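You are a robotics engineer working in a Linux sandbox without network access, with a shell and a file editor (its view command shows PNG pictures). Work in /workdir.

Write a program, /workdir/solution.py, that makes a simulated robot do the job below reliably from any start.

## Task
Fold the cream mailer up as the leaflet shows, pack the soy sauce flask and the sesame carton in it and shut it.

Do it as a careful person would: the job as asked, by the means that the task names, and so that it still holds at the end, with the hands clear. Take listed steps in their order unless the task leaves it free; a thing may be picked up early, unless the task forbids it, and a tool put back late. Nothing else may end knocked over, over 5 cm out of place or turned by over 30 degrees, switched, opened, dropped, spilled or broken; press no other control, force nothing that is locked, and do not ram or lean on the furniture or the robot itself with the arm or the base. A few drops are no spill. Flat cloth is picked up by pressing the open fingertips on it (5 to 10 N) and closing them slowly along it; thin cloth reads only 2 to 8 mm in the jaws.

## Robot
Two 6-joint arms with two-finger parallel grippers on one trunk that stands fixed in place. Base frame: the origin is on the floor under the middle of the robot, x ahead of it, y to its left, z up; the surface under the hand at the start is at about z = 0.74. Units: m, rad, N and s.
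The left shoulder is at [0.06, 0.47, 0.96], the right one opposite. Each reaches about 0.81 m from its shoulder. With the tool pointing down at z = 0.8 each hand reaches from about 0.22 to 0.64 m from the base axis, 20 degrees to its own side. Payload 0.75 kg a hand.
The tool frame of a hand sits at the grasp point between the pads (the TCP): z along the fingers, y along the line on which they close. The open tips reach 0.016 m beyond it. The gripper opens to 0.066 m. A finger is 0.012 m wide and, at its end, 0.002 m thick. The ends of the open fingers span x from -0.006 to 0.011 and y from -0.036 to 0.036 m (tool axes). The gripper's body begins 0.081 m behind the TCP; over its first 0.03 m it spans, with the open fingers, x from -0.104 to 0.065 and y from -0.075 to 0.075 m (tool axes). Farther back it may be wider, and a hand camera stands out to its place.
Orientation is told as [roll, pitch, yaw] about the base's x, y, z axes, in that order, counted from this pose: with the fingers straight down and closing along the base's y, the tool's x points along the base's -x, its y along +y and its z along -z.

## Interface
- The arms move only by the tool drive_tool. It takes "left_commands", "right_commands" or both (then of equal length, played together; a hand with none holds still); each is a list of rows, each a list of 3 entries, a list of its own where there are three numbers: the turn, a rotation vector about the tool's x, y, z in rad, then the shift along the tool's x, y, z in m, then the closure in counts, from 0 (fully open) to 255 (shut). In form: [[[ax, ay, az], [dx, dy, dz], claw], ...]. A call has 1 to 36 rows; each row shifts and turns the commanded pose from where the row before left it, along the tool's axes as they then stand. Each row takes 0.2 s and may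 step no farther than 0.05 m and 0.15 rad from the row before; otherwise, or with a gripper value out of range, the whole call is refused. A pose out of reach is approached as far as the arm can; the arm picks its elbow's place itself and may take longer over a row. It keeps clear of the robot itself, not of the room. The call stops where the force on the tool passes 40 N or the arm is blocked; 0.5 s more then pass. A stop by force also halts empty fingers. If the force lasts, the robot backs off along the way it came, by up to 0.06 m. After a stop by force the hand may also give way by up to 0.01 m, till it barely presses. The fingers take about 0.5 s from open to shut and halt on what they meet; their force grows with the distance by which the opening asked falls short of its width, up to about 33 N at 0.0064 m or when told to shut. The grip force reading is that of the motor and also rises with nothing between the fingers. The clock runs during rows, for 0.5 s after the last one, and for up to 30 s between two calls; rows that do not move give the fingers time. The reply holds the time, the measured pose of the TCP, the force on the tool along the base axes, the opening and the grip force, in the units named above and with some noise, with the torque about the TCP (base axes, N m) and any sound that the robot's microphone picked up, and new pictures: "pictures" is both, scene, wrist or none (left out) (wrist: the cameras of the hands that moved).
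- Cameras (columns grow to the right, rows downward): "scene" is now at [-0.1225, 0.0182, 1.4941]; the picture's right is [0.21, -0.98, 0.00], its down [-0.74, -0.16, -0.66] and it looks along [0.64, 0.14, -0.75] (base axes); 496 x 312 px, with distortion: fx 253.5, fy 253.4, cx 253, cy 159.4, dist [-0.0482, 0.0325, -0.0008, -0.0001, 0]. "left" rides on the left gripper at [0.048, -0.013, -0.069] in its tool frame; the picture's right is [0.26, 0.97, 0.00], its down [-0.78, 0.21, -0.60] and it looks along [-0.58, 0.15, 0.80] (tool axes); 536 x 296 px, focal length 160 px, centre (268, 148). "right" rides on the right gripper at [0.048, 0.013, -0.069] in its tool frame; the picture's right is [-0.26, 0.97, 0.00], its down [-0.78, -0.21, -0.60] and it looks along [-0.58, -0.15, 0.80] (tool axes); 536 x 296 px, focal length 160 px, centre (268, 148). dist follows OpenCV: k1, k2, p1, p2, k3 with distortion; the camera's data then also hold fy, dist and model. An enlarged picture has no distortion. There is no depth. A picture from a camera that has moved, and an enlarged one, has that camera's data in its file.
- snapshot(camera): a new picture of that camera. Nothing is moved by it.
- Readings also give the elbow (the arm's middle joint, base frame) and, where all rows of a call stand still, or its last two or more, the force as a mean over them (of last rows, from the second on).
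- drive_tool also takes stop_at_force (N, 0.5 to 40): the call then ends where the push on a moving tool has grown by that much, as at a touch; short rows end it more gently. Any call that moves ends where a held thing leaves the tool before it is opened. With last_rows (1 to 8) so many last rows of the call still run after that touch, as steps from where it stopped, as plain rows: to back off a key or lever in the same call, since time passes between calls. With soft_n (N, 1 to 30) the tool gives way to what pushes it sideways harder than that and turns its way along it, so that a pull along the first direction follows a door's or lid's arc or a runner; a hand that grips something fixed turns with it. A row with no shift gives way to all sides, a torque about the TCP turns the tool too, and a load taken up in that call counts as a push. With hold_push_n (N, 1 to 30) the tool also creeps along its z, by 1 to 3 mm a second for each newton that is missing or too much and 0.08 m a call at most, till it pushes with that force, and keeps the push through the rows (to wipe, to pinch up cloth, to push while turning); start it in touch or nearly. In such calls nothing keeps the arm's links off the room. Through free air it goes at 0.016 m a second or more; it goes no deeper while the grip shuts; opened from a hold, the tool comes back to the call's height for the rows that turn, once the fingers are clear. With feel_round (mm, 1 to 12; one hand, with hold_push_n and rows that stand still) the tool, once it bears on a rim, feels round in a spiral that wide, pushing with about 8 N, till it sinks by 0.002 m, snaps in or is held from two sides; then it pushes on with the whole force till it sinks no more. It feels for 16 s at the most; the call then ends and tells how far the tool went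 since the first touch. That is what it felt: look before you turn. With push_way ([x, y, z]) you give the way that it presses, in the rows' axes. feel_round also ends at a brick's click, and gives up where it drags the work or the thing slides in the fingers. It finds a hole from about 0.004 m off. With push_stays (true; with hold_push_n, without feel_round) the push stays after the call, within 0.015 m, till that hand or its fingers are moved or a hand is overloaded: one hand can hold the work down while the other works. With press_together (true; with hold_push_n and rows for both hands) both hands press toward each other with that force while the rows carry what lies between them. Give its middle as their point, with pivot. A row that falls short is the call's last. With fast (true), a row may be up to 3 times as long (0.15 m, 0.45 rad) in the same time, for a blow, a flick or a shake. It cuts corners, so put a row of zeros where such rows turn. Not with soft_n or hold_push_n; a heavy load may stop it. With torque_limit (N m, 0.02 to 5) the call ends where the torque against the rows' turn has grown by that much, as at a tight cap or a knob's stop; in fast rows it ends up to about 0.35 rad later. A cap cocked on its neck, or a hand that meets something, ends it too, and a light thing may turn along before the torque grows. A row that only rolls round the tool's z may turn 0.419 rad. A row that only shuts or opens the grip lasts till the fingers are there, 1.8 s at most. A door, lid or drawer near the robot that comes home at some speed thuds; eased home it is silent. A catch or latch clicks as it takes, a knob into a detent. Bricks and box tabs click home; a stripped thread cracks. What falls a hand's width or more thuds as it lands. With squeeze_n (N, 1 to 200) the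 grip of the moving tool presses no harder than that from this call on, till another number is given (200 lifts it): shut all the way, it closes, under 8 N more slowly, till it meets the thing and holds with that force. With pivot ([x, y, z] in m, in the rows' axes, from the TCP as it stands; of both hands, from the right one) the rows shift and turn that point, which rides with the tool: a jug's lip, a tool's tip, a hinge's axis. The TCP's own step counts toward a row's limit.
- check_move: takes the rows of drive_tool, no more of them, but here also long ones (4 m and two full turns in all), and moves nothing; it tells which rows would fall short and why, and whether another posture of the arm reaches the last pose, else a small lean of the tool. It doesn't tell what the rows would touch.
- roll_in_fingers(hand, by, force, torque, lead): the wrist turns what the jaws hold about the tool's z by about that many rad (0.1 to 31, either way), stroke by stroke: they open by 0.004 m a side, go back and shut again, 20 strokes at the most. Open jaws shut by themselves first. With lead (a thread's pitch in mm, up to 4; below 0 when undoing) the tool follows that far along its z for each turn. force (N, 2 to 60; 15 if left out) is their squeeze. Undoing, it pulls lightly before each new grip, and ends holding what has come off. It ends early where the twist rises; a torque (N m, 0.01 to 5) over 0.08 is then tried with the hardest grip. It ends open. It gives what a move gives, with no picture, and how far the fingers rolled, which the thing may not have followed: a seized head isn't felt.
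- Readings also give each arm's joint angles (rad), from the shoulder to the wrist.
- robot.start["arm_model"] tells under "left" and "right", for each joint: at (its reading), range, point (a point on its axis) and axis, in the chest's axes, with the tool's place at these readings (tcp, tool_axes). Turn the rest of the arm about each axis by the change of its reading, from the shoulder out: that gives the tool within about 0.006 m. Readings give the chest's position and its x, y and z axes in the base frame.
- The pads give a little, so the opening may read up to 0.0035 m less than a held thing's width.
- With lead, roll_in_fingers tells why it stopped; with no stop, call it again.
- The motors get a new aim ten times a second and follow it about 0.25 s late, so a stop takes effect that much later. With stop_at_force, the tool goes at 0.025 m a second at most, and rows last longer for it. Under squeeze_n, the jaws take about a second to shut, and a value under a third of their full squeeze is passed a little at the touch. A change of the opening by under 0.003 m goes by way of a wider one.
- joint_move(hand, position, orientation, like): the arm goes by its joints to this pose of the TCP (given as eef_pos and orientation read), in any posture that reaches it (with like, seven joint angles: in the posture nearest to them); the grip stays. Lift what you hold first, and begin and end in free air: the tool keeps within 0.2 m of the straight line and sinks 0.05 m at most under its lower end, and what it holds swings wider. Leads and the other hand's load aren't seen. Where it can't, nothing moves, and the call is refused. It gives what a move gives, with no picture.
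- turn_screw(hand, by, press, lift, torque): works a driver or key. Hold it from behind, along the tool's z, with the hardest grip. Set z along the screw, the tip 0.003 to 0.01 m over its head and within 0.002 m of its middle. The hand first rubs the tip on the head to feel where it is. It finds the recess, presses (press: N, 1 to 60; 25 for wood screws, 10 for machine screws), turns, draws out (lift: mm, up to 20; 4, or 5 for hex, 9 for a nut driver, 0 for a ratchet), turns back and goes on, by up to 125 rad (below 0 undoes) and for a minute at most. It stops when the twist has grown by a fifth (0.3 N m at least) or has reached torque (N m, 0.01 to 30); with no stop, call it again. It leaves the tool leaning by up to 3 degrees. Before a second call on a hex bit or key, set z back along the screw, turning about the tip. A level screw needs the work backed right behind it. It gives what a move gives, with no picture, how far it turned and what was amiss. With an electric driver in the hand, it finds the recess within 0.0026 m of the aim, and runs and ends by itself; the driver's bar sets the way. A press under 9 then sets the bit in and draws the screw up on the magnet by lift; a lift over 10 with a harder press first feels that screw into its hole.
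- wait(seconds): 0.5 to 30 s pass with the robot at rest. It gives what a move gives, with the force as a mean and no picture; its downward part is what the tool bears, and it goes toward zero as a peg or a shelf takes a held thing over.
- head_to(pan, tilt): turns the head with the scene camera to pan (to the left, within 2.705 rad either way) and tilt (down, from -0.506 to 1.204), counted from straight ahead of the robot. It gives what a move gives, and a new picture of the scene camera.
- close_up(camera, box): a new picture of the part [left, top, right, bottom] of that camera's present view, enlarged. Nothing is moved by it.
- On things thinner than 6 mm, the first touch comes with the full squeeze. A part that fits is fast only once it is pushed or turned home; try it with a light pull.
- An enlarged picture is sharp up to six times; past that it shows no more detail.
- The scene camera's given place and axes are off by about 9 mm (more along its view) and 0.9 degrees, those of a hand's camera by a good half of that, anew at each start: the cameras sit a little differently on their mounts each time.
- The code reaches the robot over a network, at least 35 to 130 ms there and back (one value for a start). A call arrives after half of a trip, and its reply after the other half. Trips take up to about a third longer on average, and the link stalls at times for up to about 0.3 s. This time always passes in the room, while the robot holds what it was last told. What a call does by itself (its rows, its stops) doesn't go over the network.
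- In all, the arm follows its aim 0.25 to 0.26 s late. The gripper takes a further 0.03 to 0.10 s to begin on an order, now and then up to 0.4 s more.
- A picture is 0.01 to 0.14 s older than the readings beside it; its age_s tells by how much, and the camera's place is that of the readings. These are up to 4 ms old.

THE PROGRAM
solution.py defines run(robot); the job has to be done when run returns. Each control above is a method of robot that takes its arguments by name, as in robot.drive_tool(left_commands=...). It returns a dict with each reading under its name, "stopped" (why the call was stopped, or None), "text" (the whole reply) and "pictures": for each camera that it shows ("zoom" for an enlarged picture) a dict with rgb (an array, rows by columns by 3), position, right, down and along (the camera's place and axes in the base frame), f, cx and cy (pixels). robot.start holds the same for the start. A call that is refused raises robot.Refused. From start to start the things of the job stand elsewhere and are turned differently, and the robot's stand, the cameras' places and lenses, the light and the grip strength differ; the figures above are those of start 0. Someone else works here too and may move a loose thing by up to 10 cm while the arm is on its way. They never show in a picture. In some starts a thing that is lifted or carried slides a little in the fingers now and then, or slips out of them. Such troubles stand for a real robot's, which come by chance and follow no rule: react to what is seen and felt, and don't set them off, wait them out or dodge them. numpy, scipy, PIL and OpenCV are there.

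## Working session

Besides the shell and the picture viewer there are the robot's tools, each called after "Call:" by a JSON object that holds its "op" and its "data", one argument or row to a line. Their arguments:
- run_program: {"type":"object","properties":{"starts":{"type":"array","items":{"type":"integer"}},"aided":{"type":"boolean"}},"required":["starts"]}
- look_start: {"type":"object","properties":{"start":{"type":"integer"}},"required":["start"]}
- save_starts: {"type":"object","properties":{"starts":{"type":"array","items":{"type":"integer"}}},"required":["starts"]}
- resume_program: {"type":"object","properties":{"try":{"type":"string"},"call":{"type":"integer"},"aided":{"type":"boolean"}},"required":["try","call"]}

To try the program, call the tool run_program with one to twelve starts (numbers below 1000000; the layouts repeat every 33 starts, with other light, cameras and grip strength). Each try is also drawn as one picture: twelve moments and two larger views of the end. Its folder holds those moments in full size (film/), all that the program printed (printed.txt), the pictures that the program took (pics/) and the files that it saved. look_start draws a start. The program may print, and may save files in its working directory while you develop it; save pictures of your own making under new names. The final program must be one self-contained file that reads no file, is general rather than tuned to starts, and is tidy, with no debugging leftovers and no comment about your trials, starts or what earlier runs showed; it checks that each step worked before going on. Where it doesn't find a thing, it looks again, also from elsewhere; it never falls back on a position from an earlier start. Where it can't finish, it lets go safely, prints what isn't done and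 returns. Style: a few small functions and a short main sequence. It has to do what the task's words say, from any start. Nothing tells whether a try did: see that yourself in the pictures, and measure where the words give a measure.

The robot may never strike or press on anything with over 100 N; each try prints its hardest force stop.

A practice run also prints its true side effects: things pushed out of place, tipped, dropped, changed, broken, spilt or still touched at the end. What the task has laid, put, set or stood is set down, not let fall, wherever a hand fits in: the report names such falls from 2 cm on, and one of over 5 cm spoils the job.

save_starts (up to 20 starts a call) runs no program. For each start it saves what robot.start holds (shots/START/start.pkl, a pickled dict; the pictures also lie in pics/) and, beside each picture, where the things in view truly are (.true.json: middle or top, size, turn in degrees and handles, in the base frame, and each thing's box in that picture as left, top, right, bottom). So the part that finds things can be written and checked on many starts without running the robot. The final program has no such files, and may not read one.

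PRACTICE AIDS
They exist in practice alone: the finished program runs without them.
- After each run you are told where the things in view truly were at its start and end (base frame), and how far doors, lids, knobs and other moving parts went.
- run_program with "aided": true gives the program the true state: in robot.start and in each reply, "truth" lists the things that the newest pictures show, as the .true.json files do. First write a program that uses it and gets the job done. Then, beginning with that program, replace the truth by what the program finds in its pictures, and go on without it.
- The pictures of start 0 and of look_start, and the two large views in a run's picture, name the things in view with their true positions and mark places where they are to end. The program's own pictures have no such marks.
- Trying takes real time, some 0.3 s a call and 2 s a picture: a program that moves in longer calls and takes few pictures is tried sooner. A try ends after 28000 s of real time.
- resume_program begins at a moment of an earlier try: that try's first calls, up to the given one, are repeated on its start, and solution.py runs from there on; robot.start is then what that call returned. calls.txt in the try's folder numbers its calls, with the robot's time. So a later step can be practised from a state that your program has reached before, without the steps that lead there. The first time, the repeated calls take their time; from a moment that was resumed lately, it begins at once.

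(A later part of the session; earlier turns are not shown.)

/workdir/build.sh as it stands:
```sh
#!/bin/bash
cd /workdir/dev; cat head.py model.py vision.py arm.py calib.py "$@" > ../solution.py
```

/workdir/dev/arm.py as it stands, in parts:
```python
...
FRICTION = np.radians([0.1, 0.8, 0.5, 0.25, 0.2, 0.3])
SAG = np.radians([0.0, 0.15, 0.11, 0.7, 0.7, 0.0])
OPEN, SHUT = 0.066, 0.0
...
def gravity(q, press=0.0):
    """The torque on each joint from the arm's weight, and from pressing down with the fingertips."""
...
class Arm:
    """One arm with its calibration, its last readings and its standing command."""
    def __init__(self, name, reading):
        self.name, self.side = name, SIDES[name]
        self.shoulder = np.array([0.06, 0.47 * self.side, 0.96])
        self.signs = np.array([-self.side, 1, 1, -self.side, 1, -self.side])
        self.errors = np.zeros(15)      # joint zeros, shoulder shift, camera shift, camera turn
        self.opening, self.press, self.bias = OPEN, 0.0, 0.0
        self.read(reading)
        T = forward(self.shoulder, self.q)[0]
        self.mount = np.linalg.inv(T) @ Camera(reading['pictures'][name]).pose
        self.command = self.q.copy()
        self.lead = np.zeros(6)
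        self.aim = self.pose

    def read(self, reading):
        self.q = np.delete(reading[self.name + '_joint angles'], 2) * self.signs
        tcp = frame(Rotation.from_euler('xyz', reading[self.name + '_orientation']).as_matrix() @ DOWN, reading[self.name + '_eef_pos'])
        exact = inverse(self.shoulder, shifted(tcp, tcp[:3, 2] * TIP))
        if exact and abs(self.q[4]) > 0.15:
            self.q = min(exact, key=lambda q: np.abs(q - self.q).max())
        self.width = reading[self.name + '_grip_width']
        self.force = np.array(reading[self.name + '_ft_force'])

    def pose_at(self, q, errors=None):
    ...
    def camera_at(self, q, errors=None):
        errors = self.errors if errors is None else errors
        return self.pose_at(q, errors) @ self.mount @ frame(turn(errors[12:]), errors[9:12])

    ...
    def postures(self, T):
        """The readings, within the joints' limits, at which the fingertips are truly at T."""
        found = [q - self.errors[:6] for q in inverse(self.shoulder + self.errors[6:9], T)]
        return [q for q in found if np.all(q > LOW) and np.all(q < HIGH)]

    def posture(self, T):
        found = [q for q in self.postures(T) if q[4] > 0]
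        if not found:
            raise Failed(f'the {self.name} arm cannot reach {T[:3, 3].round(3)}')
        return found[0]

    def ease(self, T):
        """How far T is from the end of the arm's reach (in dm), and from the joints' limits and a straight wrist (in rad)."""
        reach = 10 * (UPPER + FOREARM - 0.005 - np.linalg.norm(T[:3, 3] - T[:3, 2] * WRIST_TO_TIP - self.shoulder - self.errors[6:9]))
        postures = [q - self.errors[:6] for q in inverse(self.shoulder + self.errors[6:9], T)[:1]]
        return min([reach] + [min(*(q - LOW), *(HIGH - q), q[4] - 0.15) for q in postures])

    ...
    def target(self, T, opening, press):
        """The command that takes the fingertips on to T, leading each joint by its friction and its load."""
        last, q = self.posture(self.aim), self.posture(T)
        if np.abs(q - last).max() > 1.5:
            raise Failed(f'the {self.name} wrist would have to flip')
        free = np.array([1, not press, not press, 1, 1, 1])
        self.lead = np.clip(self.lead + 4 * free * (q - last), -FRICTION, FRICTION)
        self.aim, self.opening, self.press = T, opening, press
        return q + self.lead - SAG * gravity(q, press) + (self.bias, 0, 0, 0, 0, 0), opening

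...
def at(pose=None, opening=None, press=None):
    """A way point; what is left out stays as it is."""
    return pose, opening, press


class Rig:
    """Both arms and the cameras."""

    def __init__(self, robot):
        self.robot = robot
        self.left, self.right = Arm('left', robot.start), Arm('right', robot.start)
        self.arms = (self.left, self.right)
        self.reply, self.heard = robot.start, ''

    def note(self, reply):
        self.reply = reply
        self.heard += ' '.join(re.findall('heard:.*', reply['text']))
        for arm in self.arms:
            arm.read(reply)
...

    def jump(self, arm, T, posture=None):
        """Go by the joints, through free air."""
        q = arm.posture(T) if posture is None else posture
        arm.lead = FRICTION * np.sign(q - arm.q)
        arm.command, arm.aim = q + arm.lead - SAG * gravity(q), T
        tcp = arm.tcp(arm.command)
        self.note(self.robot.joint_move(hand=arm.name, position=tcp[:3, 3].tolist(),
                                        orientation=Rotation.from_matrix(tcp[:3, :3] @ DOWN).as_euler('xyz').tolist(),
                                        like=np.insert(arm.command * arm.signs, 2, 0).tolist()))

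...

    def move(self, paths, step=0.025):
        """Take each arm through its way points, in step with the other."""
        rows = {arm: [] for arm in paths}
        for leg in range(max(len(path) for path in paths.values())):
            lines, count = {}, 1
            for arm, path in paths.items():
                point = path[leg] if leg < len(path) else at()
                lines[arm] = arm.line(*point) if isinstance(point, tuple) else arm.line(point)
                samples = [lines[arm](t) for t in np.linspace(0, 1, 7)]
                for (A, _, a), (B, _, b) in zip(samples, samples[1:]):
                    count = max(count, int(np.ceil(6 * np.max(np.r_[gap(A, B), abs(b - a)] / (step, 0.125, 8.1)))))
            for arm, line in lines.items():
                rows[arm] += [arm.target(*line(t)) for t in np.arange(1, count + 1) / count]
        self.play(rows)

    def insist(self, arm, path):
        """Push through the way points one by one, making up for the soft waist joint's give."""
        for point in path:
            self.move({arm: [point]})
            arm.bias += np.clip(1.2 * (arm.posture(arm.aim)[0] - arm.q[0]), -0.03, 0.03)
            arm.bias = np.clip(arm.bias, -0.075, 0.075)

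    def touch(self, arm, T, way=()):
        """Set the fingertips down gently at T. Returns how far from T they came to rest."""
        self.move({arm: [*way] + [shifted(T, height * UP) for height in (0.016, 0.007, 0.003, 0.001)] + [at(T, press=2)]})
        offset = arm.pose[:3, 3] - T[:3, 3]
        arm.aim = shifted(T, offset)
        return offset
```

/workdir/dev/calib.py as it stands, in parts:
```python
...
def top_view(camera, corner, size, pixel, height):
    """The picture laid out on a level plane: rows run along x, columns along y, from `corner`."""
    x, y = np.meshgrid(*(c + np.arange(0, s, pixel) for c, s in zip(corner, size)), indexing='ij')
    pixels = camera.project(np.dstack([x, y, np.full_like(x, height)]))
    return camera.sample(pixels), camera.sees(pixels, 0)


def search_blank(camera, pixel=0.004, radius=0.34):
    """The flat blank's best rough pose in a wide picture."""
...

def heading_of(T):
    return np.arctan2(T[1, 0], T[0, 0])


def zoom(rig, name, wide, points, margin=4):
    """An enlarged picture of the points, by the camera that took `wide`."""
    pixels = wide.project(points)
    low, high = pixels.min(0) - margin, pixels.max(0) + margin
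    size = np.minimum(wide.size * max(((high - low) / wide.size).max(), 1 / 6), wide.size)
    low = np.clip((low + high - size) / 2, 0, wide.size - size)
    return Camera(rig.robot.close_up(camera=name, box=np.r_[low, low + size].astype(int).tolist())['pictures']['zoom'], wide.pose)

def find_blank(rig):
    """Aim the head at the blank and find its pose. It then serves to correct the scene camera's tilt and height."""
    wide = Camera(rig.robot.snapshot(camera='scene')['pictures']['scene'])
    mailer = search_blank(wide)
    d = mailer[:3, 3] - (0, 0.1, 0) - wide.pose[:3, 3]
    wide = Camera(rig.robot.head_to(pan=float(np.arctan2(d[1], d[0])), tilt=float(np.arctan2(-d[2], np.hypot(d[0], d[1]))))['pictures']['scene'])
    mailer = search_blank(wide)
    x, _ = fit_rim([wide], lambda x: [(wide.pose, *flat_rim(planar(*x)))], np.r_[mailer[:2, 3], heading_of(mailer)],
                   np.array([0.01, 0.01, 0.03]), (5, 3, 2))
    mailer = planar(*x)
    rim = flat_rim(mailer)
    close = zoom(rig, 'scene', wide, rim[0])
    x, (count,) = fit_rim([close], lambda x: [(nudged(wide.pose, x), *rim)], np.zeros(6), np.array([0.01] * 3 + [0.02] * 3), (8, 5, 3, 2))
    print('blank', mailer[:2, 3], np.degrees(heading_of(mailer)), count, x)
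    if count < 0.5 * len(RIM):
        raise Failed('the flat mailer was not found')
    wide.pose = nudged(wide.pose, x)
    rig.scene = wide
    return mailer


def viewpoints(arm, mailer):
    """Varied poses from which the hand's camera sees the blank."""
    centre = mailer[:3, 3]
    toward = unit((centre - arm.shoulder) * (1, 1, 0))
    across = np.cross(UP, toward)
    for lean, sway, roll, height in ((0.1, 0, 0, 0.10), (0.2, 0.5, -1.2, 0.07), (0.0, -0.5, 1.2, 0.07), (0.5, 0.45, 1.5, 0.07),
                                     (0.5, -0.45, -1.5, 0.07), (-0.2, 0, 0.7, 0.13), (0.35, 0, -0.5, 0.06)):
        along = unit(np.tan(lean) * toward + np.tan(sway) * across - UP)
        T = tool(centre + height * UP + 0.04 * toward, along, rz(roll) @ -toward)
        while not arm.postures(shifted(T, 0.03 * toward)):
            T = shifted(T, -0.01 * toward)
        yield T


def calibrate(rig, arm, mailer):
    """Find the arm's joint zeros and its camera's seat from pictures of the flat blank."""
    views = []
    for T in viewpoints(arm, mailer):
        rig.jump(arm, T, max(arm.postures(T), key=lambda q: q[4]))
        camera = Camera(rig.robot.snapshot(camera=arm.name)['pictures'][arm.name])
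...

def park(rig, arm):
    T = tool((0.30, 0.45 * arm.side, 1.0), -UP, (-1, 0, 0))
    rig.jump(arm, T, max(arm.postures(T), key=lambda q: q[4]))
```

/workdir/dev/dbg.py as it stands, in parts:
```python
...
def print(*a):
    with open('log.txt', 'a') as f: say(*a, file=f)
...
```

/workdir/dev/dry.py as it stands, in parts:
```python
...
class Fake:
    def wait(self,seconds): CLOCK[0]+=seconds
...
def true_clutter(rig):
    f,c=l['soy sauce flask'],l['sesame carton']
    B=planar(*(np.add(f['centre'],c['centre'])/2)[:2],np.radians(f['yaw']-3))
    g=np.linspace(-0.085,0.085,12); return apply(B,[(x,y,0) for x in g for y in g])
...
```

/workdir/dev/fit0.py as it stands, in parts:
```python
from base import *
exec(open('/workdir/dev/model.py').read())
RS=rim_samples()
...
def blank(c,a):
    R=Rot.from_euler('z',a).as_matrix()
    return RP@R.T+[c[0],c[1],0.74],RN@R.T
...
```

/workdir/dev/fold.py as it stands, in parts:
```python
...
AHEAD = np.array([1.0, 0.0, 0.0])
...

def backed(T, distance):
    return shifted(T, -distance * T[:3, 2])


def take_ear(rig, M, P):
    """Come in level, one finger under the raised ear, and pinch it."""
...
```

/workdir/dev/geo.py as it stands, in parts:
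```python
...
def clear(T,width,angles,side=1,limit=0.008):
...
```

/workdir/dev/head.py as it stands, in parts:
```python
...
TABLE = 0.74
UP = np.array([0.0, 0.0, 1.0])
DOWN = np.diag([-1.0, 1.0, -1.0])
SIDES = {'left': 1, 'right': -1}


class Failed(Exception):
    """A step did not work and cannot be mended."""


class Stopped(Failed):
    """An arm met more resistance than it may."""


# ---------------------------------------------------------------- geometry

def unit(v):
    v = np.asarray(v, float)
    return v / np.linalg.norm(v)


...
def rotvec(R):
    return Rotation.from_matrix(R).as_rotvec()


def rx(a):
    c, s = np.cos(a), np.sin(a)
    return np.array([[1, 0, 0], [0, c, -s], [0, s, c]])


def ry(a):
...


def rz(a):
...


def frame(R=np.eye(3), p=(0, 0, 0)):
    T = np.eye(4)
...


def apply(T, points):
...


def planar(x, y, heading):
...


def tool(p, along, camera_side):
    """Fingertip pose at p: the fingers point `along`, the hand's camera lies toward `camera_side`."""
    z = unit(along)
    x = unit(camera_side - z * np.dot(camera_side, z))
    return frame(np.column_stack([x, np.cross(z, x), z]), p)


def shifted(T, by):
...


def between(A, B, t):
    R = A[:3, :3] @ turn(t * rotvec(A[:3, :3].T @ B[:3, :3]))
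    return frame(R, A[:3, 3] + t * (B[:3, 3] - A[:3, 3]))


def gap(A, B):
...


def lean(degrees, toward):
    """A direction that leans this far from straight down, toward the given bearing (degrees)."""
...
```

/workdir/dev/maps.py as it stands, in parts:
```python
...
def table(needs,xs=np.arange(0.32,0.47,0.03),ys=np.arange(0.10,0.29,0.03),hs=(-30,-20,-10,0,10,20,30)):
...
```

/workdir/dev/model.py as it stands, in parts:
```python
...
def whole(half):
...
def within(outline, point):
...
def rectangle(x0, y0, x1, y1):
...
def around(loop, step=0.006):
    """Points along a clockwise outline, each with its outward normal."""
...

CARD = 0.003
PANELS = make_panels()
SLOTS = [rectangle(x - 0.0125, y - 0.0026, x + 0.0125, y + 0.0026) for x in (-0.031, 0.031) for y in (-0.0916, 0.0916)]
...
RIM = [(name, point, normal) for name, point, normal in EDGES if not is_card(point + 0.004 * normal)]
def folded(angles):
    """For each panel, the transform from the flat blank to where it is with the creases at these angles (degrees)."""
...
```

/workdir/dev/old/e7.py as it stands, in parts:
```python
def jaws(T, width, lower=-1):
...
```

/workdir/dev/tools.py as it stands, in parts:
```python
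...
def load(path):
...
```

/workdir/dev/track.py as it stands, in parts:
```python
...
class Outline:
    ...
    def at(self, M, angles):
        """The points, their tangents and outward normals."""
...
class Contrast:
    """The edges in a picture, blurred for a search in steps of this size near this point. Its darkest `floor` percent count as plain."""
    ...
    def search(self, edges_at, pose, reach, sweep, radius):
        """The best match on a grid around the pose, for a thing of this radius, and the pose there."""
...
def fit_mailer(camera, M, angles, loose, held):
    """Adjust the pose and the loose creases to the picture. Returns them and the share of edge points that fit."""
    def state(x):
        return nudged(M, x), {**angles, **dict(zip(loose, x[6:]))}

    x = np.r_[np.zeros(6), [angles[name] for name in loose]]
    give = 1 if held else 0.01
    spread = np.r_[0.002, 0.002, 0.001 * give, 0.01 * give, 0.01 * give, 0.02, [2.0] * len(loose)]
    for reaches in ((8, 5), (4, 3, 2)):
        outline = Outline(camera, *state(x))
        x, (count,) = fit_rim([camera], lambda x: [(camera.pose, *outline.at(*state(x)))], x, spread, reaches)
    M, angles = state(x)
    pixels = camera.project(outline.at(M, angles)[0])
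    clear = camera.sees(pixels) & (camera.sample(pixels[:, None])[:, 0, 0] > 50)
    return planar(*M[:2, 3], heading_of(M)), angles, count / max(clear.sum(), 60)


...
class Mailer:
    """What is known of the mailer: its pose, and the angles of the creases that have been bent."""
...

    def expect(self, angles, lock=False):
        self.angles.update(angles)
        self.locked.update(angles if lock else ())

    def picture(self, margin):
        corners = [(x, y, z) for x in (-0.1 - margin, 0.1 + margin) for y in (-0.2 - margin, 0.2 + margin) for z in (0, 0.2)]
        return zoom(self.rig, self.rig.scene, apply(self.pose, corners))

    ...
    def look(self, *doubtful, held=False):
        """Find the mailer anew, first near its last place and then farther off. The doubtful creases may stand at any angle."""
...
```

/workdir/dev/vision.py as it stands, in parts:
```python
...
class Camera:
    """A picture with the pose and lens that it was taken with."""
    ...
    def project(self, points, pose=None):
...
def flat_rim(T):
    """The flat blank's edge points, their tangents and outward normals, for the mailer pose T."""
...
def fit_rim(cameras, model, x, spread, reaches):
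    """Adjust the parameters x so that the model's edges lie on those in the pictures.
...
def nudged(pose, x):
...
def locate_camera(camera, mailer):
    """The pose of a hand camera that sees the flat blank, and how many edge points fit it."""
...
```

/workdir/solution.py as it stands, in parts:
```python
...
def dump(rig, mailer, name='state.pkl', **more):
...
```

```bash
cd /workdir/dev; python3 - <<'E'
s=open('head.py').read()
old=s[s.index('class Failed'):s.index('# ---------------------------------------------------------------- geometry')]
s=s.replace(old,'''class Failed(Exception):
    """A step did not work."""


def require(condition, trouble):
    if not condition:
        raise Failed(trouble)


''')
s=s.replace('''UP = np.array([0.0, 0.0, 1.0])''','''AHEAD, LEFT, UP = np.eye(3)''').replace("SIDES = {'left': 1, 'right': -1}","SIDES = {'left': 1, 'right': -1}\nENDS = {'back': 1, 'front': -1}")
s=s.replace('''def tool(p, along''','''def heading_of(T):
    return np.arctan2(T[1, 0], T[0, 0])


def levelled(T):
    """The pose set down on the table."""
    return planar(*T[:2, 3], heading_of(T))


def tool(p, along''').replace('''def between(''','''def backed(T, distance):
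    return shifted(T, -distance * T[:3, 2])


def between(''')
open('head.py','w').write(s)

s=open('arm.py').read()
s=s.replace('''        self.opening, self.press, self.bias = OPEN, 0.0, 0.0
''','''        self.opening, self.press, self.bias = OPEN, 0.0, 0.0
        self.rest = None                # while it bears something: the pose in which that is set down
''')
s=s.replace("        self.force = np.array(reading[self.name + '_ft_force'])\n","")
s=s.replace('''        if not found:
            raise Failed(f'the {self.name} arm cannot reach {T[:3, 3].round(3)}')
''','''        require(found, f'the {self.name} arm cannot reach {T[:3, 3].round(3)}')
''').replace('''        if np.abs(q - last).max() > 1.5:
            raise Failed(f'the {self.name} wrist would have to flip')
''','''        require(np.abs(q - last).max() < 1.5, f'the {self.name} wrist would have to flip')
''')
s=s.replace('''        self.reply, self.heard = robot.start, \'\'

    def note(self, reply):
        self.reply = reply
        self.heard += ' '.join(re.findall('heard:.*', reply['text']))
''','''        self.scene = Camera(robot.start['pictures']['scene'])
        self.clicks = 0

    def note(self, reply):
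        self.clicks += ' '.join(re.findall('heard:.*', reply['text'])).count('click')
''')
old=s[s.index('    def jump('):s.index('    def move(')]
s=s.replace(old,'''    def wait(self, seconds):
        self.note(self.robot.wait(seconds=seconds))

    def view(self, pose=None):
        """A new picture of the scene camera."""
        return Camera(self.robot.snapshot(camera='scene')['pictures']['scene'], self.scene.pose)

    def hand_view(self, arm):
        return Camera(self.note(self.robot.snapshot(camera=arm.name))['pictures'][arm.name], arm.camera_at(arm.q))

    def zoom(self, points, margin=4):
        """An enlarged picture of the points, by the scene camera."""
        wide, pixels = self.scene, self.scene.project(points)
        low, high = pixels.min(0) - margin, pixels.max(0) + margin
        size = np.minimum(wide.size * max(((high - low) / wide.size).max(), 1 / 6), wide.size)
        low = np.clip((low + high - size) / 2, 0, wide.size - size)
        return Camera(self.robot.close_up(camera='scene', box=np.r_[low, low + size].astype(int).tolist())['pictures']['zoom'], wide.pose)

    def turn_head(self, point):
        d = point - self.scene.pose[:3, 3]
        reply = self.robot.head_to(pan=float(np.arctan2(d[1], d[0])), tilt=float(min(np.arctan2(-d[2], np.hypot(d[0], d[1])), 1.2)))
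        self.scene = Camera(reply['pictures']['scene'])

    def jump(self, arm, T):
        """Go by the joints, through free air."""
        require(arm.postures(T), f'the {arm.name} arm cannot reach {T[:3, 3].round(3)}')
        q = max(arm.postures(T), key=lambda q: q[4])
        arm.lead = FRICTION * np.sign(q - arm.q)
        command = q + arm.lead - SAG * gravity(q)
        tcp = arm.tcp(command)
        reply = self.note(self.robot.joint_move(hand=arm.name, position=tcp[:3, 3].tolist(),
                                                orientation=Rotation.from_matrix(tcp[:3, :3] @ DOWN).as_euler('xyz').tolist(),
                                                like=np.insert(command * arm.signs, 2, 0).tolist()))
        arm.command, arm.aim = command, T
        if reply['stopped']:
            self.slacken()
            raise Failed('a move was stopped: ' + reply['stopped'])

    def slacken(self):
        """Any stop leaves both arms commanded to where they are."""
        for arm in self.arms:
            arm.command = arm.q - SAG * gravity(arm.q)

    def play(self, targets):
        """Send the arms' commands. Where it stops merely because a grip has run empty, the move is taken up again."""
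        while any(targets.values()):
            rows = {arm.name + '_commands': [arm.row(*t) for t in some[:36]] for arm, some in targets.items()}
            stopped = self.note(self.robot.drive_tool(**rows))['stopped']
            if not stopped:
                targets = {arm: some[36:] for arm, some in targets.items()}
                continue
            count, row = max(map(len, targets.values())), re.search(r'row (\\d+)', stopped)
            targets = {arm: targets.get(arm, [(arm.command, arm.opening)] * count)[int(row[1]) - 1 if row else 0:] for arm in self.arms}
            self.slacken()
            for arm, some in targets.items():
                command, opening = some[0]
                some[:0] = [(arm.command + t * (command - arm.command), opening) for t in (1 / 3, 2 / 3)]
            if 'left the tool' not in stopped:
                for arm, some in targets.items():
                    arm.opening, arm.press = some[0][1], 0.0
                raise Failed('a move was stopped: ' + stopped)

''')
s=s.replace('def view(self, pose=None)','def view(self)')
s+='''

def park(rig, arm):
    rig.jump(arm, tool((0.30, 0.45 * arm.side, 1.0), -UP, -AHEAD))


def withdraw(arm, opening):
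    """The way points on which a hand lets go and leaves the work."""
    return [at(opening=opening, press=0), at(), backed(arm.aim, 0.075), shifted(arm.aim, (-0.02, 0.2 * arm.side, 0.13))]


def let_go(rig):
    """From any state: set down what is borne, open the hands and take them away."""
    for arm in rig.arms:
        arm.aim, arm.bias = arm.pose, 0.0
    for arm in sorted(rig.arms, key=lambda arm: arm.rest is not None):
        if arm.rest is not None:
            try_move(rig, arm, [shifted(arm.rest, (arm.aim[2, 3] - arm.rest[2, 3]) * UP), arm.rest])
            arm.rest = None
        for point in withdraw(arm, min(arm.width + 0.025, OPEN)):
            try_move(rig, arm, [point])
        park(rig, arm)


def try_move(rig, arm, path):
    try:
        rig.move({arm: path})
    except Failed:
        arm.aim = arm.pose
'''
open('arm.py','w').write(s)

s=open('calib.py').read()
s=s[:s.index('def heading_of')]+'''def find_blank(rig):
    """Aim the head at the blank and find its pose. It then serves to correct the scene camera's tilt and height."""
    for glance in (None, (0.4, 0.1), (0.4, 0.4), (0.4, -0.2)):
        if glance:
            rig.turn_head(np.array([*glance, TABLE]))
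        rig.turn_head(search_blank(rig.view())[:3, 3] - 0.1 * LEFT)
        wide = rig.scene
        M = search_blank(wide)
        x, _ = fit_rim([wide], lambda x: [(wide.pose, *flat_rim(planar(*x)))], np.r_[M[:2, 3], heading_of(M)],
                       np.array([0.01, 0.01, 0.03]), (5, 3, 2))
        M, rim = planar(*x), flat_rim(planar(*x))
        x, (count,) = fit_rim([rig.zoom(rim[0])], lambda x: [(nudged(wide.pose, x), *rim)], np.zeros(6),
                              np.array([0.01] * 3 + [0.02] * 3), (8, 5, 3, 2))
        if count > 0.5 * len(RIM):
            wide.pose = nudged(wide.pose, x)
            return M
    raise Failed('the flat mailer was not found')


def viewpoints(arm, M):
    """Varied poses from which the hand's camera sees the blank."""
    centre = M[:3, 3]
    toward = unit((centre - arm.shoulder) * (1, 1, 0))
    across = np.cross(UP, toward)
    for pitch, sway, roll, height in ((0.1, 0, 0, 0.10), (0.2, 0.5, -1.2, 0.07), (0.0, -0.5, 1.2, 0.07), (0.5, 0.45, 1.5, 0.07),
                                      (0.5, -0.45, -1.5, 0.07), (-0.2, 0, 0.7, 0.13), (0.35, 0, -0.5, 0.06)):
        along = unit(np.tan(pitch) * toward + np.tan(sway) * across - UP)
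        poses = [tool(centre + height * UP + out * toward, along, rz(roll) @ -toward) for out in np.arange(0.04, -0.4, -0.01)]
        yield from [T for T in poses if arm.postures(shifted(T, 0.03 * toward))][:1]


def calibrate(rig, box, arm):
    """Find the arm's joint zeros and its camera's seat from pictures of the flat blank."""
    M, views = box.look(), []
    for T in list(viewpoints(arm, M)):
        rig.jump(arm, T)
        camera = rig.hand_view(arm)
        count, pose = locate_camera(camera, M)
        if count > 60:
            views.append((arm.q, pose))
    park(rig, arm)
    require(len(views) >= 4, f'the {arm.name} hand does not see the mailer')
    require(gap(M, box.look()) < (0.002, 1), 'the mailer was moved')
    spread = np.r_[np.radians([1.5, 1, 1, 4, 2, 4]), [0.01] * 3, [0.004] * 3, [0.01] * 3]

    def costs(errors):
        misses = [np.linalg.inv(pose) @ arm.camera_at(q, errors) for q, pose in views]
        return np.concatenate([np.r_[m[:3, 3] / 0.0006, rotvec(m[:3, :3]) / 0.003] for m in misses] + [errors / spread])

    fit = least_squares(costs, np.zeros(15), x_scale=spread, loss='soft_l1')
    require(np.median(np.abs(fit.fun)) < 1.5, f'the {arm.name} hand\\'s pictures do not agree')
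    arm.errors = fit.x
    arm.aim = arm.pose
'''
s=s.replace("require(gap(M, box.look()) < (0.002, 1), 'the mailer was moved')","require(gap(M, box.look())[0] < 0.002, 'the mailer was moved')")
open('calib.py','w').write(s)

s=open('track.py').read()
s=s.replace('return zoom(self.rig, self.rig.scene, apply(self.pose, corners))','return self.rig.zoom(apply(self.pose, corners), 0)')
s=s.replace("    return planar(*M[:2, 3], heading_of(M)), angles, count / max(clear.sum(), 60)","    return frame(rz(heading_of(M)), (*M[:2, 3], height)), angles, count / max(clear.sum(), 60)")
s=s.replace("    x = np.r_[np.zeros(6), [angles[name] for name in loose]]\n","    x, height = np.r_[np.zeros(6), [angles[name] for name in loose]], M[2, 3]\n")
s=s.replace('''    def expect(self, angles, lock=False):
        self.angles.update(angles)
        self.locked.update(angles if lock else ())
''','''    def __getitem__(self, crease):
        return self.angles.get(crease, 0)

    def expect(self, angles=(), pose=None, lock=False):
        """Take note of what a step should have brought about. Locked creases are no longer measured."""
        self.angles.update(angles)
        self.locked.update(angles if lock else ())
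        self.pose = self.pose if pose is None else pose
''')
open('track.py','w').write(s)
E
cat > goods.py <<'E'

# ---------------------------------------------------------------- finding the goods

BOARD = 0.008
AREA, AREA_SIZE, CELL = np.array([0.17, -0.52]), (0.53, 0.62), 0.003


def colour_map(camera, height):
    """The right half of the table from above: its brightness and its log green/red and blue/green, each against the wood's."""
    view, seen = top_view(camera, AREA, AREA_SIZE, CELL, TABLE + height)
    logs = np.log(view + 4)
    colours = np.dstack([logs[..., 0], np.diff(logs)])
    wooden = seen & (colours[..., 1] < -0.09) & (colours[..., 2] < -0.2)
    return (colours - np.median(colours[wooden], 0)).transpose(2, 0, 1)


def find_board(rig):
    """The corners of the yellow board."""
    bright, green, blue = colour_map(rig.view(), BOARD)
    yellow = cv2.morphologyEx(np.uint8((bright > -0.5) & (green > 0.04) & (blue < -0.1)), cv2.MORPH_OPEN, np.ones((3, 3)))
    count, labels, stats, _ = cv2.connectedComponentsWithStats(cv2.dilate(yellow, np.ones((9, 9))))
    require(count > 1, 'the board was not found')
    cells = np.argwhere(yellow & (labels == 1 + stats[1:, cv2.CC_STAT_AREA].argmax()))
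    return AREA + CELL * cv2.boxPoints(cv2.minAreaRect(np.float32(cells)))


class Item:
    """A flat thing with a white label and a patch of strong colour. Its frame: origin under its middle, x along it."""

    def __init__(self, name, outline, label, height, coloured):
        self.name, self.height, self.coloured = name, height, coloured
        self.outline, self.label = ([np.c_[v, np.zeros(len(v))] for v in zip(*around(loop, 0.005))] for loop in (outline, label))

    def edges(self, camera, T):
        """Its edge points as the camera sees them, with their tangents and their normals toward the darker side."""
        points, normals = self.outline
        far = ((apply(np.linalg.inv(T), camera.pose[:3, 3]) - points) * normals).sum(1) < 0
        points = np.r_[points + np.outer(np.where(far, self.height - 0.002, 0.002), UP), self.label[0] + self.height * UP]
        normals = np.r_[-normals, self.label[1]] @ T[:3, :3].T
        return apply(T, points), np.cross(UP, normals), normals

    def match(self, camera, pose, reach, sweep):
        """How well it matches the picture (0 to 1) at its best pose near the given one, and that pose."""
        for step in (0.003, 0.001):
            score, pose = Contrast(camera, pose[:3, 3], step).search(lambda T: self.edges(camera, T), pose, reach, sweep, 0.05)
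            reach, sweep = 0.004, 0.1
        return score, pose

    def spots(self, camera):
        """The three places where its colour shows most."""
        patches = cv2.GaussianBlur(np.float32(self.coloured(*colour_map(camera, BOARD + self.height))), (0, 0), 0.008 / CELL)
        for _ in range(3):
            row, column = np.unravel_index(patches.argmax(), patches.shape)
            cv2.circle(patches, (int(column), int(row)), int(0.06 / CELL), 0, -1)
            yield shifted(planar(*(AREA + CELL * np.array([row, column])), 0), BOARD * UP)

    def find(self, rig):
        """Its pose on the board or on the table. Where the scene camera does not show it, the right hand's camera looks from above."""
        board = find_board(rig)
        for place in (None, (0.36, -0.28), (0.45, -0.15), (0.33, -0.1)):
            if place:
                rig.jump(rig.right, tool((*place, 0.95), lean(27, 60), UP))
            wide = rig.hand_view(rig.right) if place else rig.view()
            for spot in self.spots(wide):
                camera = wide if place else rig.zoom(apply(spot, [(-0.09, 0, 0), (0.09, 0, 0)]))
                score, pose = self.match(camera, spot, 0.06, np.pi)
                if not within(board, pose[:2, 3]):
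                    score, pose = self.match(camera, levelled(pose), 0.015, 0.1)
                if score > 0.33:
                    return pose
        raise Failed(f'the {self.name} was not found')


FLASK = Item('soy sauce flask', whole([(-0.0595, 0.024), (0.03, 0.024), (0.03, 0.008), (0.0595, 0.01)]),
             rectangle(-0.048, -0.0185, 0.016, 0.0185), 0.022, lambda bright, green, blue: (bright > -0.7) & (green < -0.3) & (blue > -0.2))
CARTON = Item('sesame carton', rectangle(-0.0425, -0.026, 0.0425, 0.026),
              [(-0.0095 + 0.018 * np.cos(a), -0.018 * np.sin(a)) for a in np.arange(20) * np.pi / 10], 0.02,
              lambda bright, green, blue: (bright > -0.3) & (green < -0.04) & (blue < -0.17))
E
cat > /tmp/g.py <<'E'
exec(open('/workdir/dev/tv.py').read()); exec(open('/workdir/dev/goods.py').read())
import json
from multiprocessing import Pool
cv2.setNumThreads(1)
def tpose(t,W): return W@frame(rz(np.radians(t['yaw']+90)),(*t['centre'][:2],0.748))
def one(n):
    st=pickle.load(open(f'/workdir/shots/{n}/start.pkl','rb')); cam=Camera(st['pictures']['scene'])
    tr=json.load(open(f'/workdir/shots/{n}/pics/000_scene.true.json')); tr=tr if isinstance(tr,list) else tr['things']
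    s='%2d'%n
    for it in (FLASK,CARTON):
        t=next(t for t in tr if t['name']==it.name); t0=time.time()
        sp=list(it.spots(cam)); sc,T=it.match(cam,sp[0],0.06,np.pi); d=np.linalg.inv(tpose(t,np.eye(4)))@T
        s+=' | %4.0f %4.0f %4.0f  %.2f (%.2f)'%(*(T[:2,3]-t['centre'][:2])*1000,np.degrees(heading_of(d)),sc,max(it.match(cam,p,0.06,np.pi)[0] for p in sp[1:]))
    class R: view=lambda: cam
    b=find_board(R)
    return s+' | board %s %s'%((1000*b.mean(0)).round(),(1000*np.linalg.norm(b[:2]-b[1:3],axis=1)).round())
for s in Pool(2).map(one,range(20)): print(s)
E
export OMP_NUM_THREADS=1; python3 /tmp/g.py
```

```text
 0 |   -7   16    0  0.38 (0.13) |  -10   20    5  0.32 (0.32) | board [ 440. -174.] [166. 168.]
 1 |   16  -13    2  0.40 (0.16) |   13  -11   -0  0.39 (0.39) | board [ 399. -315.] [176. 175.]
 2 |   14   23    0  0.44 (0.17) |   13   26    0  0.38 (0.38) | board [ 408. -218.] [170. 177.]
 3 |   -8   23   -1  0.38 (0.18) |   -7   22   -1  0.37 (0.37) | board [ 349. -301.] [166. 170.]
 4 |   23  -10   -1  0.39 (0.16) |   20   -8   -1  0.42 (0.42) | board [ 450. -243.] [177. 176.]
 5 |    6   -5    0  0.47 (0.13) |    3   -8    0  0.39 (0.39) | board [ 383. -116.] [ 79. 173.]
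 6 |   13   -1   -0  0.55 (0.16) |    8   -4   -3  0.31 (0.37) | board [ 349. -171.] [174. 171.]
 7 |   20  -14   -0  0.48 (0.15) |   16  -15   -0  0.43 (0.43) | board [ 374. -315.] [178. 176.]
 8 |    4   10   -1  0.37 (0.10) |    3   10    0  0.28 (0.28) | board [ 427. -311.] [177. 175.]
 9 |   14  -20   -7  0.26 (0.12) |    8  -15   -1  0.37 (0.37) | board [ 586. -242.] [177. 178.]
10 |  -13   -6   -0  0.42 (0.14) |  -12   -5    1  0.45 (0.45) | board [ 391. -227.] [174. 171.]
11 |   24  -12    2  0.40 (0.17) |   21   -5    1  0.31 (0.31) | board [ 356. -274.] [174. 174.]
12 |    4   -8    1  0.38 (0.17) |    2   -9    2  0.41 (0.41) | board [ 382. -277.] [174. 173.]
13 |   18  -16   -0  0.39 (0.17) |   17  -15    1  0.28 (0.28) | board [ 419. -253.] [176. 175.]
14 |   16   -6    0  0.35 (0.16) |   13  -12   -3  0.23 (0.29) | board [ 408. -277.] [176. 175.]
15 |   16   36    0  0.47 (0.20) |   18   38   -1  0.28 (0.28) | board [ 463. -232.] [175. 168.]
16 |   26   -7    1  0.40 (0.17) |   22   -2    1  0.31 (0.31) | board [ 387. -252.] [180. 177.]
17 |   -1   -2   -1  0.52 (0.12) |    0    1   -2  0.40 (0.40) | board [ 352. -307.] [174. 173.]
18 |   13  -10    0  0.37 (0.16) |   10  -12   -1  0.31 (0.31) | board [ 405. -103.] [179. 176.]
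19 |   24   11   -0  0.41 (0.18) |   21   12   -1  0.41 (0.41) | board [ 389. -203.] [174. 177.]
```

```bash
cd /workdir/dev; python3 - <<'E'
s=open('goods.py').read()
s=s.replace("(green > 0.04) & (blue < -0.1)","(green > 0.025) & (blue < -0.08)").replace("np.ones((9, 9))","np.ones((15, 15))")
s=s.replace('''    def __init__(self, name, outline, label, height, coloured):
        self.name, self.height, self.coloured = name, height, coloured
''','''    def __init__(self, name, outline, label, height, coloured, off_middle):
        self.name, self.height, self.coloured, self.off_middle = name, height, coloured, off_middle
''').replace("self.match(camera, spot, 0.06, np.pi)","self.match(camera, spot, self.off_middle, np.pi)")
s=s[:s.index('FLASK = ')]+'''FLASK = Item('soy sauce flask', whole([(-0.0595, 0.024), (0.03, 0.024), (0.03, 0.008), (0.0595, 0.01)]),
             rectangle(-0.048, -0.0185, 0.016, 0.0185), 0.022,
             lambda bright, green, blue: (bright > -0.7) & (green < -0.3) & (blue > -0.2), 0.063)
CARTON = Item('sesame carton', rectangle(-0.0425, -0.026, 0.0425, 0.026),
              [(-0.0095 + 0.018 * np.cos(a), -0.018 * np.sin(a)) for a in np.arange(20) * np.pi / 10], 0.02,
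              lambda bright, green, blue: (bright > -0.3) & (green < -0.04) & (blue < -0.17), 0.045)
'''
open('goods.py','w').write(s)
E
cat > fold.py <<'E'

# ---------------------------------------------------------------- the front and back walls

def straddle(x, edge, opening, tilt):
    """The upright hand with its outer fingertip at a left ear's edge; a tilt above 0 turns both about the ear's crease."""
    dip, rise = np.radians(min(tilt, 0)), np.radians(max(tilt, 0))
    inner = (x, edge - opening - EAR_ROOT, max(CARD, -opening * np.sin(dip)))
    return frame(rx(rise), (0, EAR_ROOT, 0)) @ frame(rx(dip), inner) @ tool((0, opening / 2, 0), -UP, -AHEAD)


def raise_ear(rig, box, end, dip):
    """Press on a flat left ear with one finger, squeeze its edge with the other and tilt it up."""
    arm, x = rig.left, ENDS[end] * 0.09
    rig.move({arm: [at(shifted(box.pose @ straddle(x, EAR_TIP + 0.003, OPEN, dip), 0.07 * UP), OPEN)]})
    M = box.look()
    start = M @ straddle(x, EAR_TIP + 0.003, OPEN, dip)
    off = rig.touch(arm, start, [shifted(start, 0.07 * UP)])
    M = shifted(M, off - 0.5 * M[:3, 1] * (off @ M[:3, 1]))
    rig.move({arm: [at(press=11), at(press=19)]})
    dip -= np.clip(np.degrees(np.arcsin(arm.pose[2, 1])) - dip, -1, 1)
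    bite = [(0, 0.0625), (0, 0.059), (0, 0.056), (0, 0.056), (0.9, 0.052), (1.8, 0.048), (1.8, 0.048)]
    rig.move({arm: [at(M @ straddle(x, EAR_TIP, opening, dip + more), opening) for more, opening in bite]})
    rig.move({arm: [M @ straddle(x, EAR_TIP, 0.048, tilt) for tilt in np.linspace(3, 54, 9)] + [at(press=14)] + [at()] * 6})
    rig.move({arm: [at(opening=OPEN, press=0), backed(arm.aim, 0.02), shifted(M @ straddle(x, EAR_TIP + 0.02, OPEN, 18), 0.07 * UP)]})
    box.expect({f'left {end} ear': 25})
    box.look()


def ear_grip(end, wall, slant=40):
    """The left hand's pose on the left ear of the front or back wall, with the wall raised by this angle."""
    name, sign, slant = f'left {end} ear', ENDS[end], np.radians(slant)
    ear = np.interp(wall, (0, 30, 90, 150, 170), (47, 38, 3, -17, -35))
    grip = tool((sign * 0.096, 0.128, CARD / 2), (-sign * np.sin(slant), -np.cos(slant), 0), sign * AHEAD if slant else -AHEAD)
    return folded({end: wall, name: ear})[name] @ grip


def take_ear(rig, M, grip):
    """Come in level, one finger under the raised ear, and pinch it. Tells whether it is in the jaws."""
    outside = M @ shifted(grip, 0.045 * LEFT)
    rig.move({rig.left: [at(shifted(outside, 0.05 * UP), 0.05), shifted(outside, 0.01 * UP), outside, M @ grip]})
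    rig.move({rig.left: PINCH})
    if rig.left.width > PINCHED:
        return True
    leave_ear(rig, M)
    return False


def leave_ear(rig, M):
    outside = shifted(rig.left.aim, 0.045 * M[:3, 1])
    rig.move({rig.left: [at(opening=0.045), outside, shifted(outside, 0.04 * UP)]})


def present_ear(rig, box, end):
    """Where the raised ear cannot be taken for folding, turn the mailer by it. Tells whether it can be taken now."""
    M, needs, grip = box.pose, take_needs(rig.left, end), ear_grip(end, 0, slant=0)
    if least_ease(needs, M) > 0.05:
        return True
    goal = choose_place((*M[:2, 3] - (0.005, 0), heading_of(M)), needs, lambda N: rig.room.clearance(N, 0.1, 0.24))
    if not take_ear(rig, M, grip):
        return False
    rig.move({rig.left: [between(M, goal, t) @ grip for t in np.linspace(0.2, 1, 5)]})
    leave_ear(rig, goal)
    box.expect(pose=goal)
    box.look()
    return True


def raise_wall(rig, box, end, goal):
    """Fold the front or back wall up by its left ear, far enough for it to stay, and take the mailer to the goal meanwhile."""
    arm = rig.left
    rig.move({arm: [at(shifted(box.pose @ straddle(ENDS[end] * 0.06, 0.245, OPEN, 0), 0.1 * UP), OPEN)]})
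    box.look(end)
    for dip in (-2.4, -3.1, -1.7, -2.4, -3.8, -1.0):
        if box[end] < 10:
            raise_ear(rig, box, end, dip)
        if present_ear(rig, box, end) and take_ear(rig, box.pose, ear_grip(end, box[end] * (box[end] > 10))):
            break
    else:
        raise Failed(f'the {end} wall could not be taken by its ear')
    walls = [wall for wall in np.r_[10:60:10, 60:90:3, np.linspace(90, 165, 13)] if wall > box[end] + 5]
    rig.move({arm: [between(box.pose, goal, np.clip(wall / 30 - 2, 0, 1)) @ ear_grip(end, wall) for wall in walls]})
    box.expect({'back': 80, end: 86, f'left {end} ear': 3, f'right {end} ear': -10}, goal)
    rig.wait(12)
    rig.move({arm: [goal @ ear_grip(end, wall) for wall in np.linspace(157, 92, 8)]})
    leave_ear(rig, goal)
    box.look(end)
    require(box[end] > 81, f'the {end} wall does not stand')


# ---------------------------------------------------------------- the ears

PANEL_HOLD = tool((0, -0.19, CARD), lean(22, 90), -LEFT)


def hold_panel(rig, box):
    """The right hand presses the flat right side panel on the table."""
    T = box.pose @ PANEL_HOLD
    rig.touch(rig.right, T, [at(shifted(T, 0.1 * UP), OPEN)])
    rig.move({rig.right: [at(press=20)]})
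    return box.look()


def leave_panel(rig):
    rig.move({rig.right: [at(press=0), shifted(rig.right.aim, 0.05 * UP), shifted(rig.right.aim, 0.12 * UP)]})


def ear_push(side, end, wall, angle):
    """The pose of the shut fingertips behind an ear that stands at this angle."""
    s, name = SIDES[side], f'{side} {end} ear'
    radius = np.interp(angle, (-28, 90), (0.046, 0.038))
    bearing = np.interp(angle, (0, 155), (93, 76) if end == 'back' else (80, 97))
    point = apply(folded({end: wall, name: angle})[name], (ENDS[end] * 0.083, s * (EAR_ROOT + radius), -0.004))
    return tool(point, lean(57, -s * bearing), -AHEAD)


def fold_ear(rig, arm, M, end, wall):
    """Push an ear in far past the right angle, and hold it there till its crease has set."""
    def push(angle, out=0.0, up=0.0):
        return M @ shifted(ear_push(arm.name, end, wall, angle), (0, arm.side * out, up))

    rig.move({arm: [at(push(-28, 0.04, 0.07), SHUT), push(-28, 0.03, 0.01), push(-28)] + [push(angle) for angle in range(-10, 156, 15)]})
    rig.wait(7)
    rig.move({arm: [push(angle) for angle in (140, 120, 95, 70)] + [push(70, 0.05, 0.07)]})


def check_ear(box, side, end, held=False):
    ear = f'{side} {end} ear'
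    box.expect({ear: 90})
    box.look(ear, held=held)
    require(box[ear] > 78, f'the {ear} is not folded in')


def fold_left_ears(rig, box):
    box.look()
    hold_panel(rig, box)
    for end, wall in (('back', 76), ('front', 78)):
        fold_ear(rig, rig.left, box.pose, end, wall)
        box.expect({end: 74})
        check_ear(box, 'left', end)
    leave_panel(rig)


# ---------------------------------------------------------------- the side walls

TILT, SLANT, LIFT = 10, 14, 0.11


def lid_grip(side, wall, lid):
    s = SIDES[side]
    return folded({'back': wall, 'lid': lid})['lid'] @ tool((0.19, s * 0.064, CARD / 2), (-0.17, -s, 0), s * AHEAD)


def take_lid(rig, arm, M, wall):
    grip = M @ lid_grip(arm.name, wall, 0)
    rig.move({arm: [at(shifted(backed(grip, 0.1), 0.03 * UP), OPEN), backed(grip, 0.09), grip, *PINCH]})
    require(arm.width > PINCHED, 'the lid is not in the jaws')


def leave_lid(arm):
    return [at(press=0), at(opening=0.04), at(), backed(arm.aim, 0.11)]


def tilted(M, degrees):
    """The mailer tipped about the floor's right edge."""
    pivot, R = np.array([0, -0.0982, 0]), rx(np.radians(degrees))
    return M @ frame(R, pivot - R @ pivot)


def panel_grip(outer, top, inner):
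    """The left hand's pose on the left side panel's end."""
    slant = np.radians(SLANT)
    grip = tool((-0.018, 0.208, CARD / 2), (np.sin(slant), -np.cos(slant), 0), -AHEAD)
    return folded({'left outer': outer, 'left top': top, 'left inner': inner})['left inner'] @ grip


def raise_left_side(rig, box):
    """The right hand tips the mailer by its lid, so that the left one can take the side panel and bend it up."""
    L, R = rig.arms
    M, wall = box.look('left outer'), box['back']
    take_lid(rig, R, M, wall)
    rig.move({R: [at(press=6)] + [M @ lid_grip('right', wall + t * (90 - wall), -12 * t) for t in (0.33, 0.67, 1)]})
    box.expect({'back': 80})
    M = box.look(held=True)
    hold, outer = np.linalg.inv(M) @ R.aim, box['left outer'] * (box['left outer'] > 8)
    rig.move({R: [at(press=0)] + [tilted(M, angle) @ hold for angle in (3, 6, TILT, TILT, TILT)]})
    grip = tilted(M, TILT) @ panel_grip(outer, 0, 20)
    outside = shifted(grip, 0.06 * M[:3, 1] - 0.005 * UP)
    rig.move({L: [at(shifted(outside, 0.07 * UP), OPEN), outside, shifted(grip, -0.005 * UP), at(grip, SHUT), at(), at()]})
    require(L.width > PINCHED, 'the left side panel is not in the jaws')
    steps = [(t, tilted(M, TILT * min(1, 1.6 * (1 - t)))) for t in np.linspace(0.1, 1, 10)]
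    rig.move({R: [T @ hold for _, T in steps] + [at(press=7)],
              L: [T @ panel_grip(outer + (90 - outer) * t, 8 * t, 20 - 8 * t) for t, T in steps]})
    rig.move({R: [M @ lid_grip('right', wall, -12) for wall in (97, 104)] + [at()] * 6})
    rig.move({R: [at(M @ lid_grip('right', 92, -4), press=0)]})
    rig.move({R: leave_lid(R)})
    rig.move({L: [M @ panel_grip(outer, 3, 7) for outer in (78, 68, 58, 48)] + [at(opening=0.04)]})
    rig.move({L: [backed(L.aim, 0.05)]})
    box.expect({'back': 86, 'front': 80, 'left outer': 47}, shifted(M, -0.012 * M[:3, 0]))
    box.look('left outer')
    require(box['left outer'] > 35 and box['back'] > 81, 'the left side does not stay up')


def nudge_front(rig, box):
    """Push the front wall upright."""
    def tips(x, z):
        return box.pose @ tool((x, 0.05, z), lean(20, -90), -AHEAD)

    rig.move({rig.left: [at(tips(-0.105, 0.13), SHUT), tips(-0.105, 0.05), tips(-0.085, 0.048), tips(-0.066, 0.048), at(), at()]})
    rig.move({rig.left: [tips(-0.08, 0.05), tips(-0.09, 0.06), tips(-0.09, 0.13)]})
    box.expect({'front': 87})
    box.look()
    require(box['front'] > 82, 'the front wall leans out')


def roll_grip(M, side, outer, fold):
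    """The hand at a side panel whose outer wall is raised, and inner wall folded, by these angles.

    At first the shut fingers bear the panel from below; in the end the jaws sit astride its top."""
    s, depth = SIDES[side], 0.035
    panels = folded({side + ' outer': outer, side + ' top': fold / 2, side + ' inner': fold / 2})
    slope = np.radians(max(outer + fold, 55))
    a = apply(panels[side + ' outer'], (-0.026, s * (0.1653 - depth), 0))
    b = apply(panels[side + ' inner'], (-0.026, s * 0.2362, 0)) - (0.064 - depth) * np.array([0, s * np.cos(slope), np.sin(slope)])
    tilt, opening = np.radians(np.interp(outer, (45, 80), (57, 65))), np.interp(outer, (40, 78), (SHUT, OPEN))
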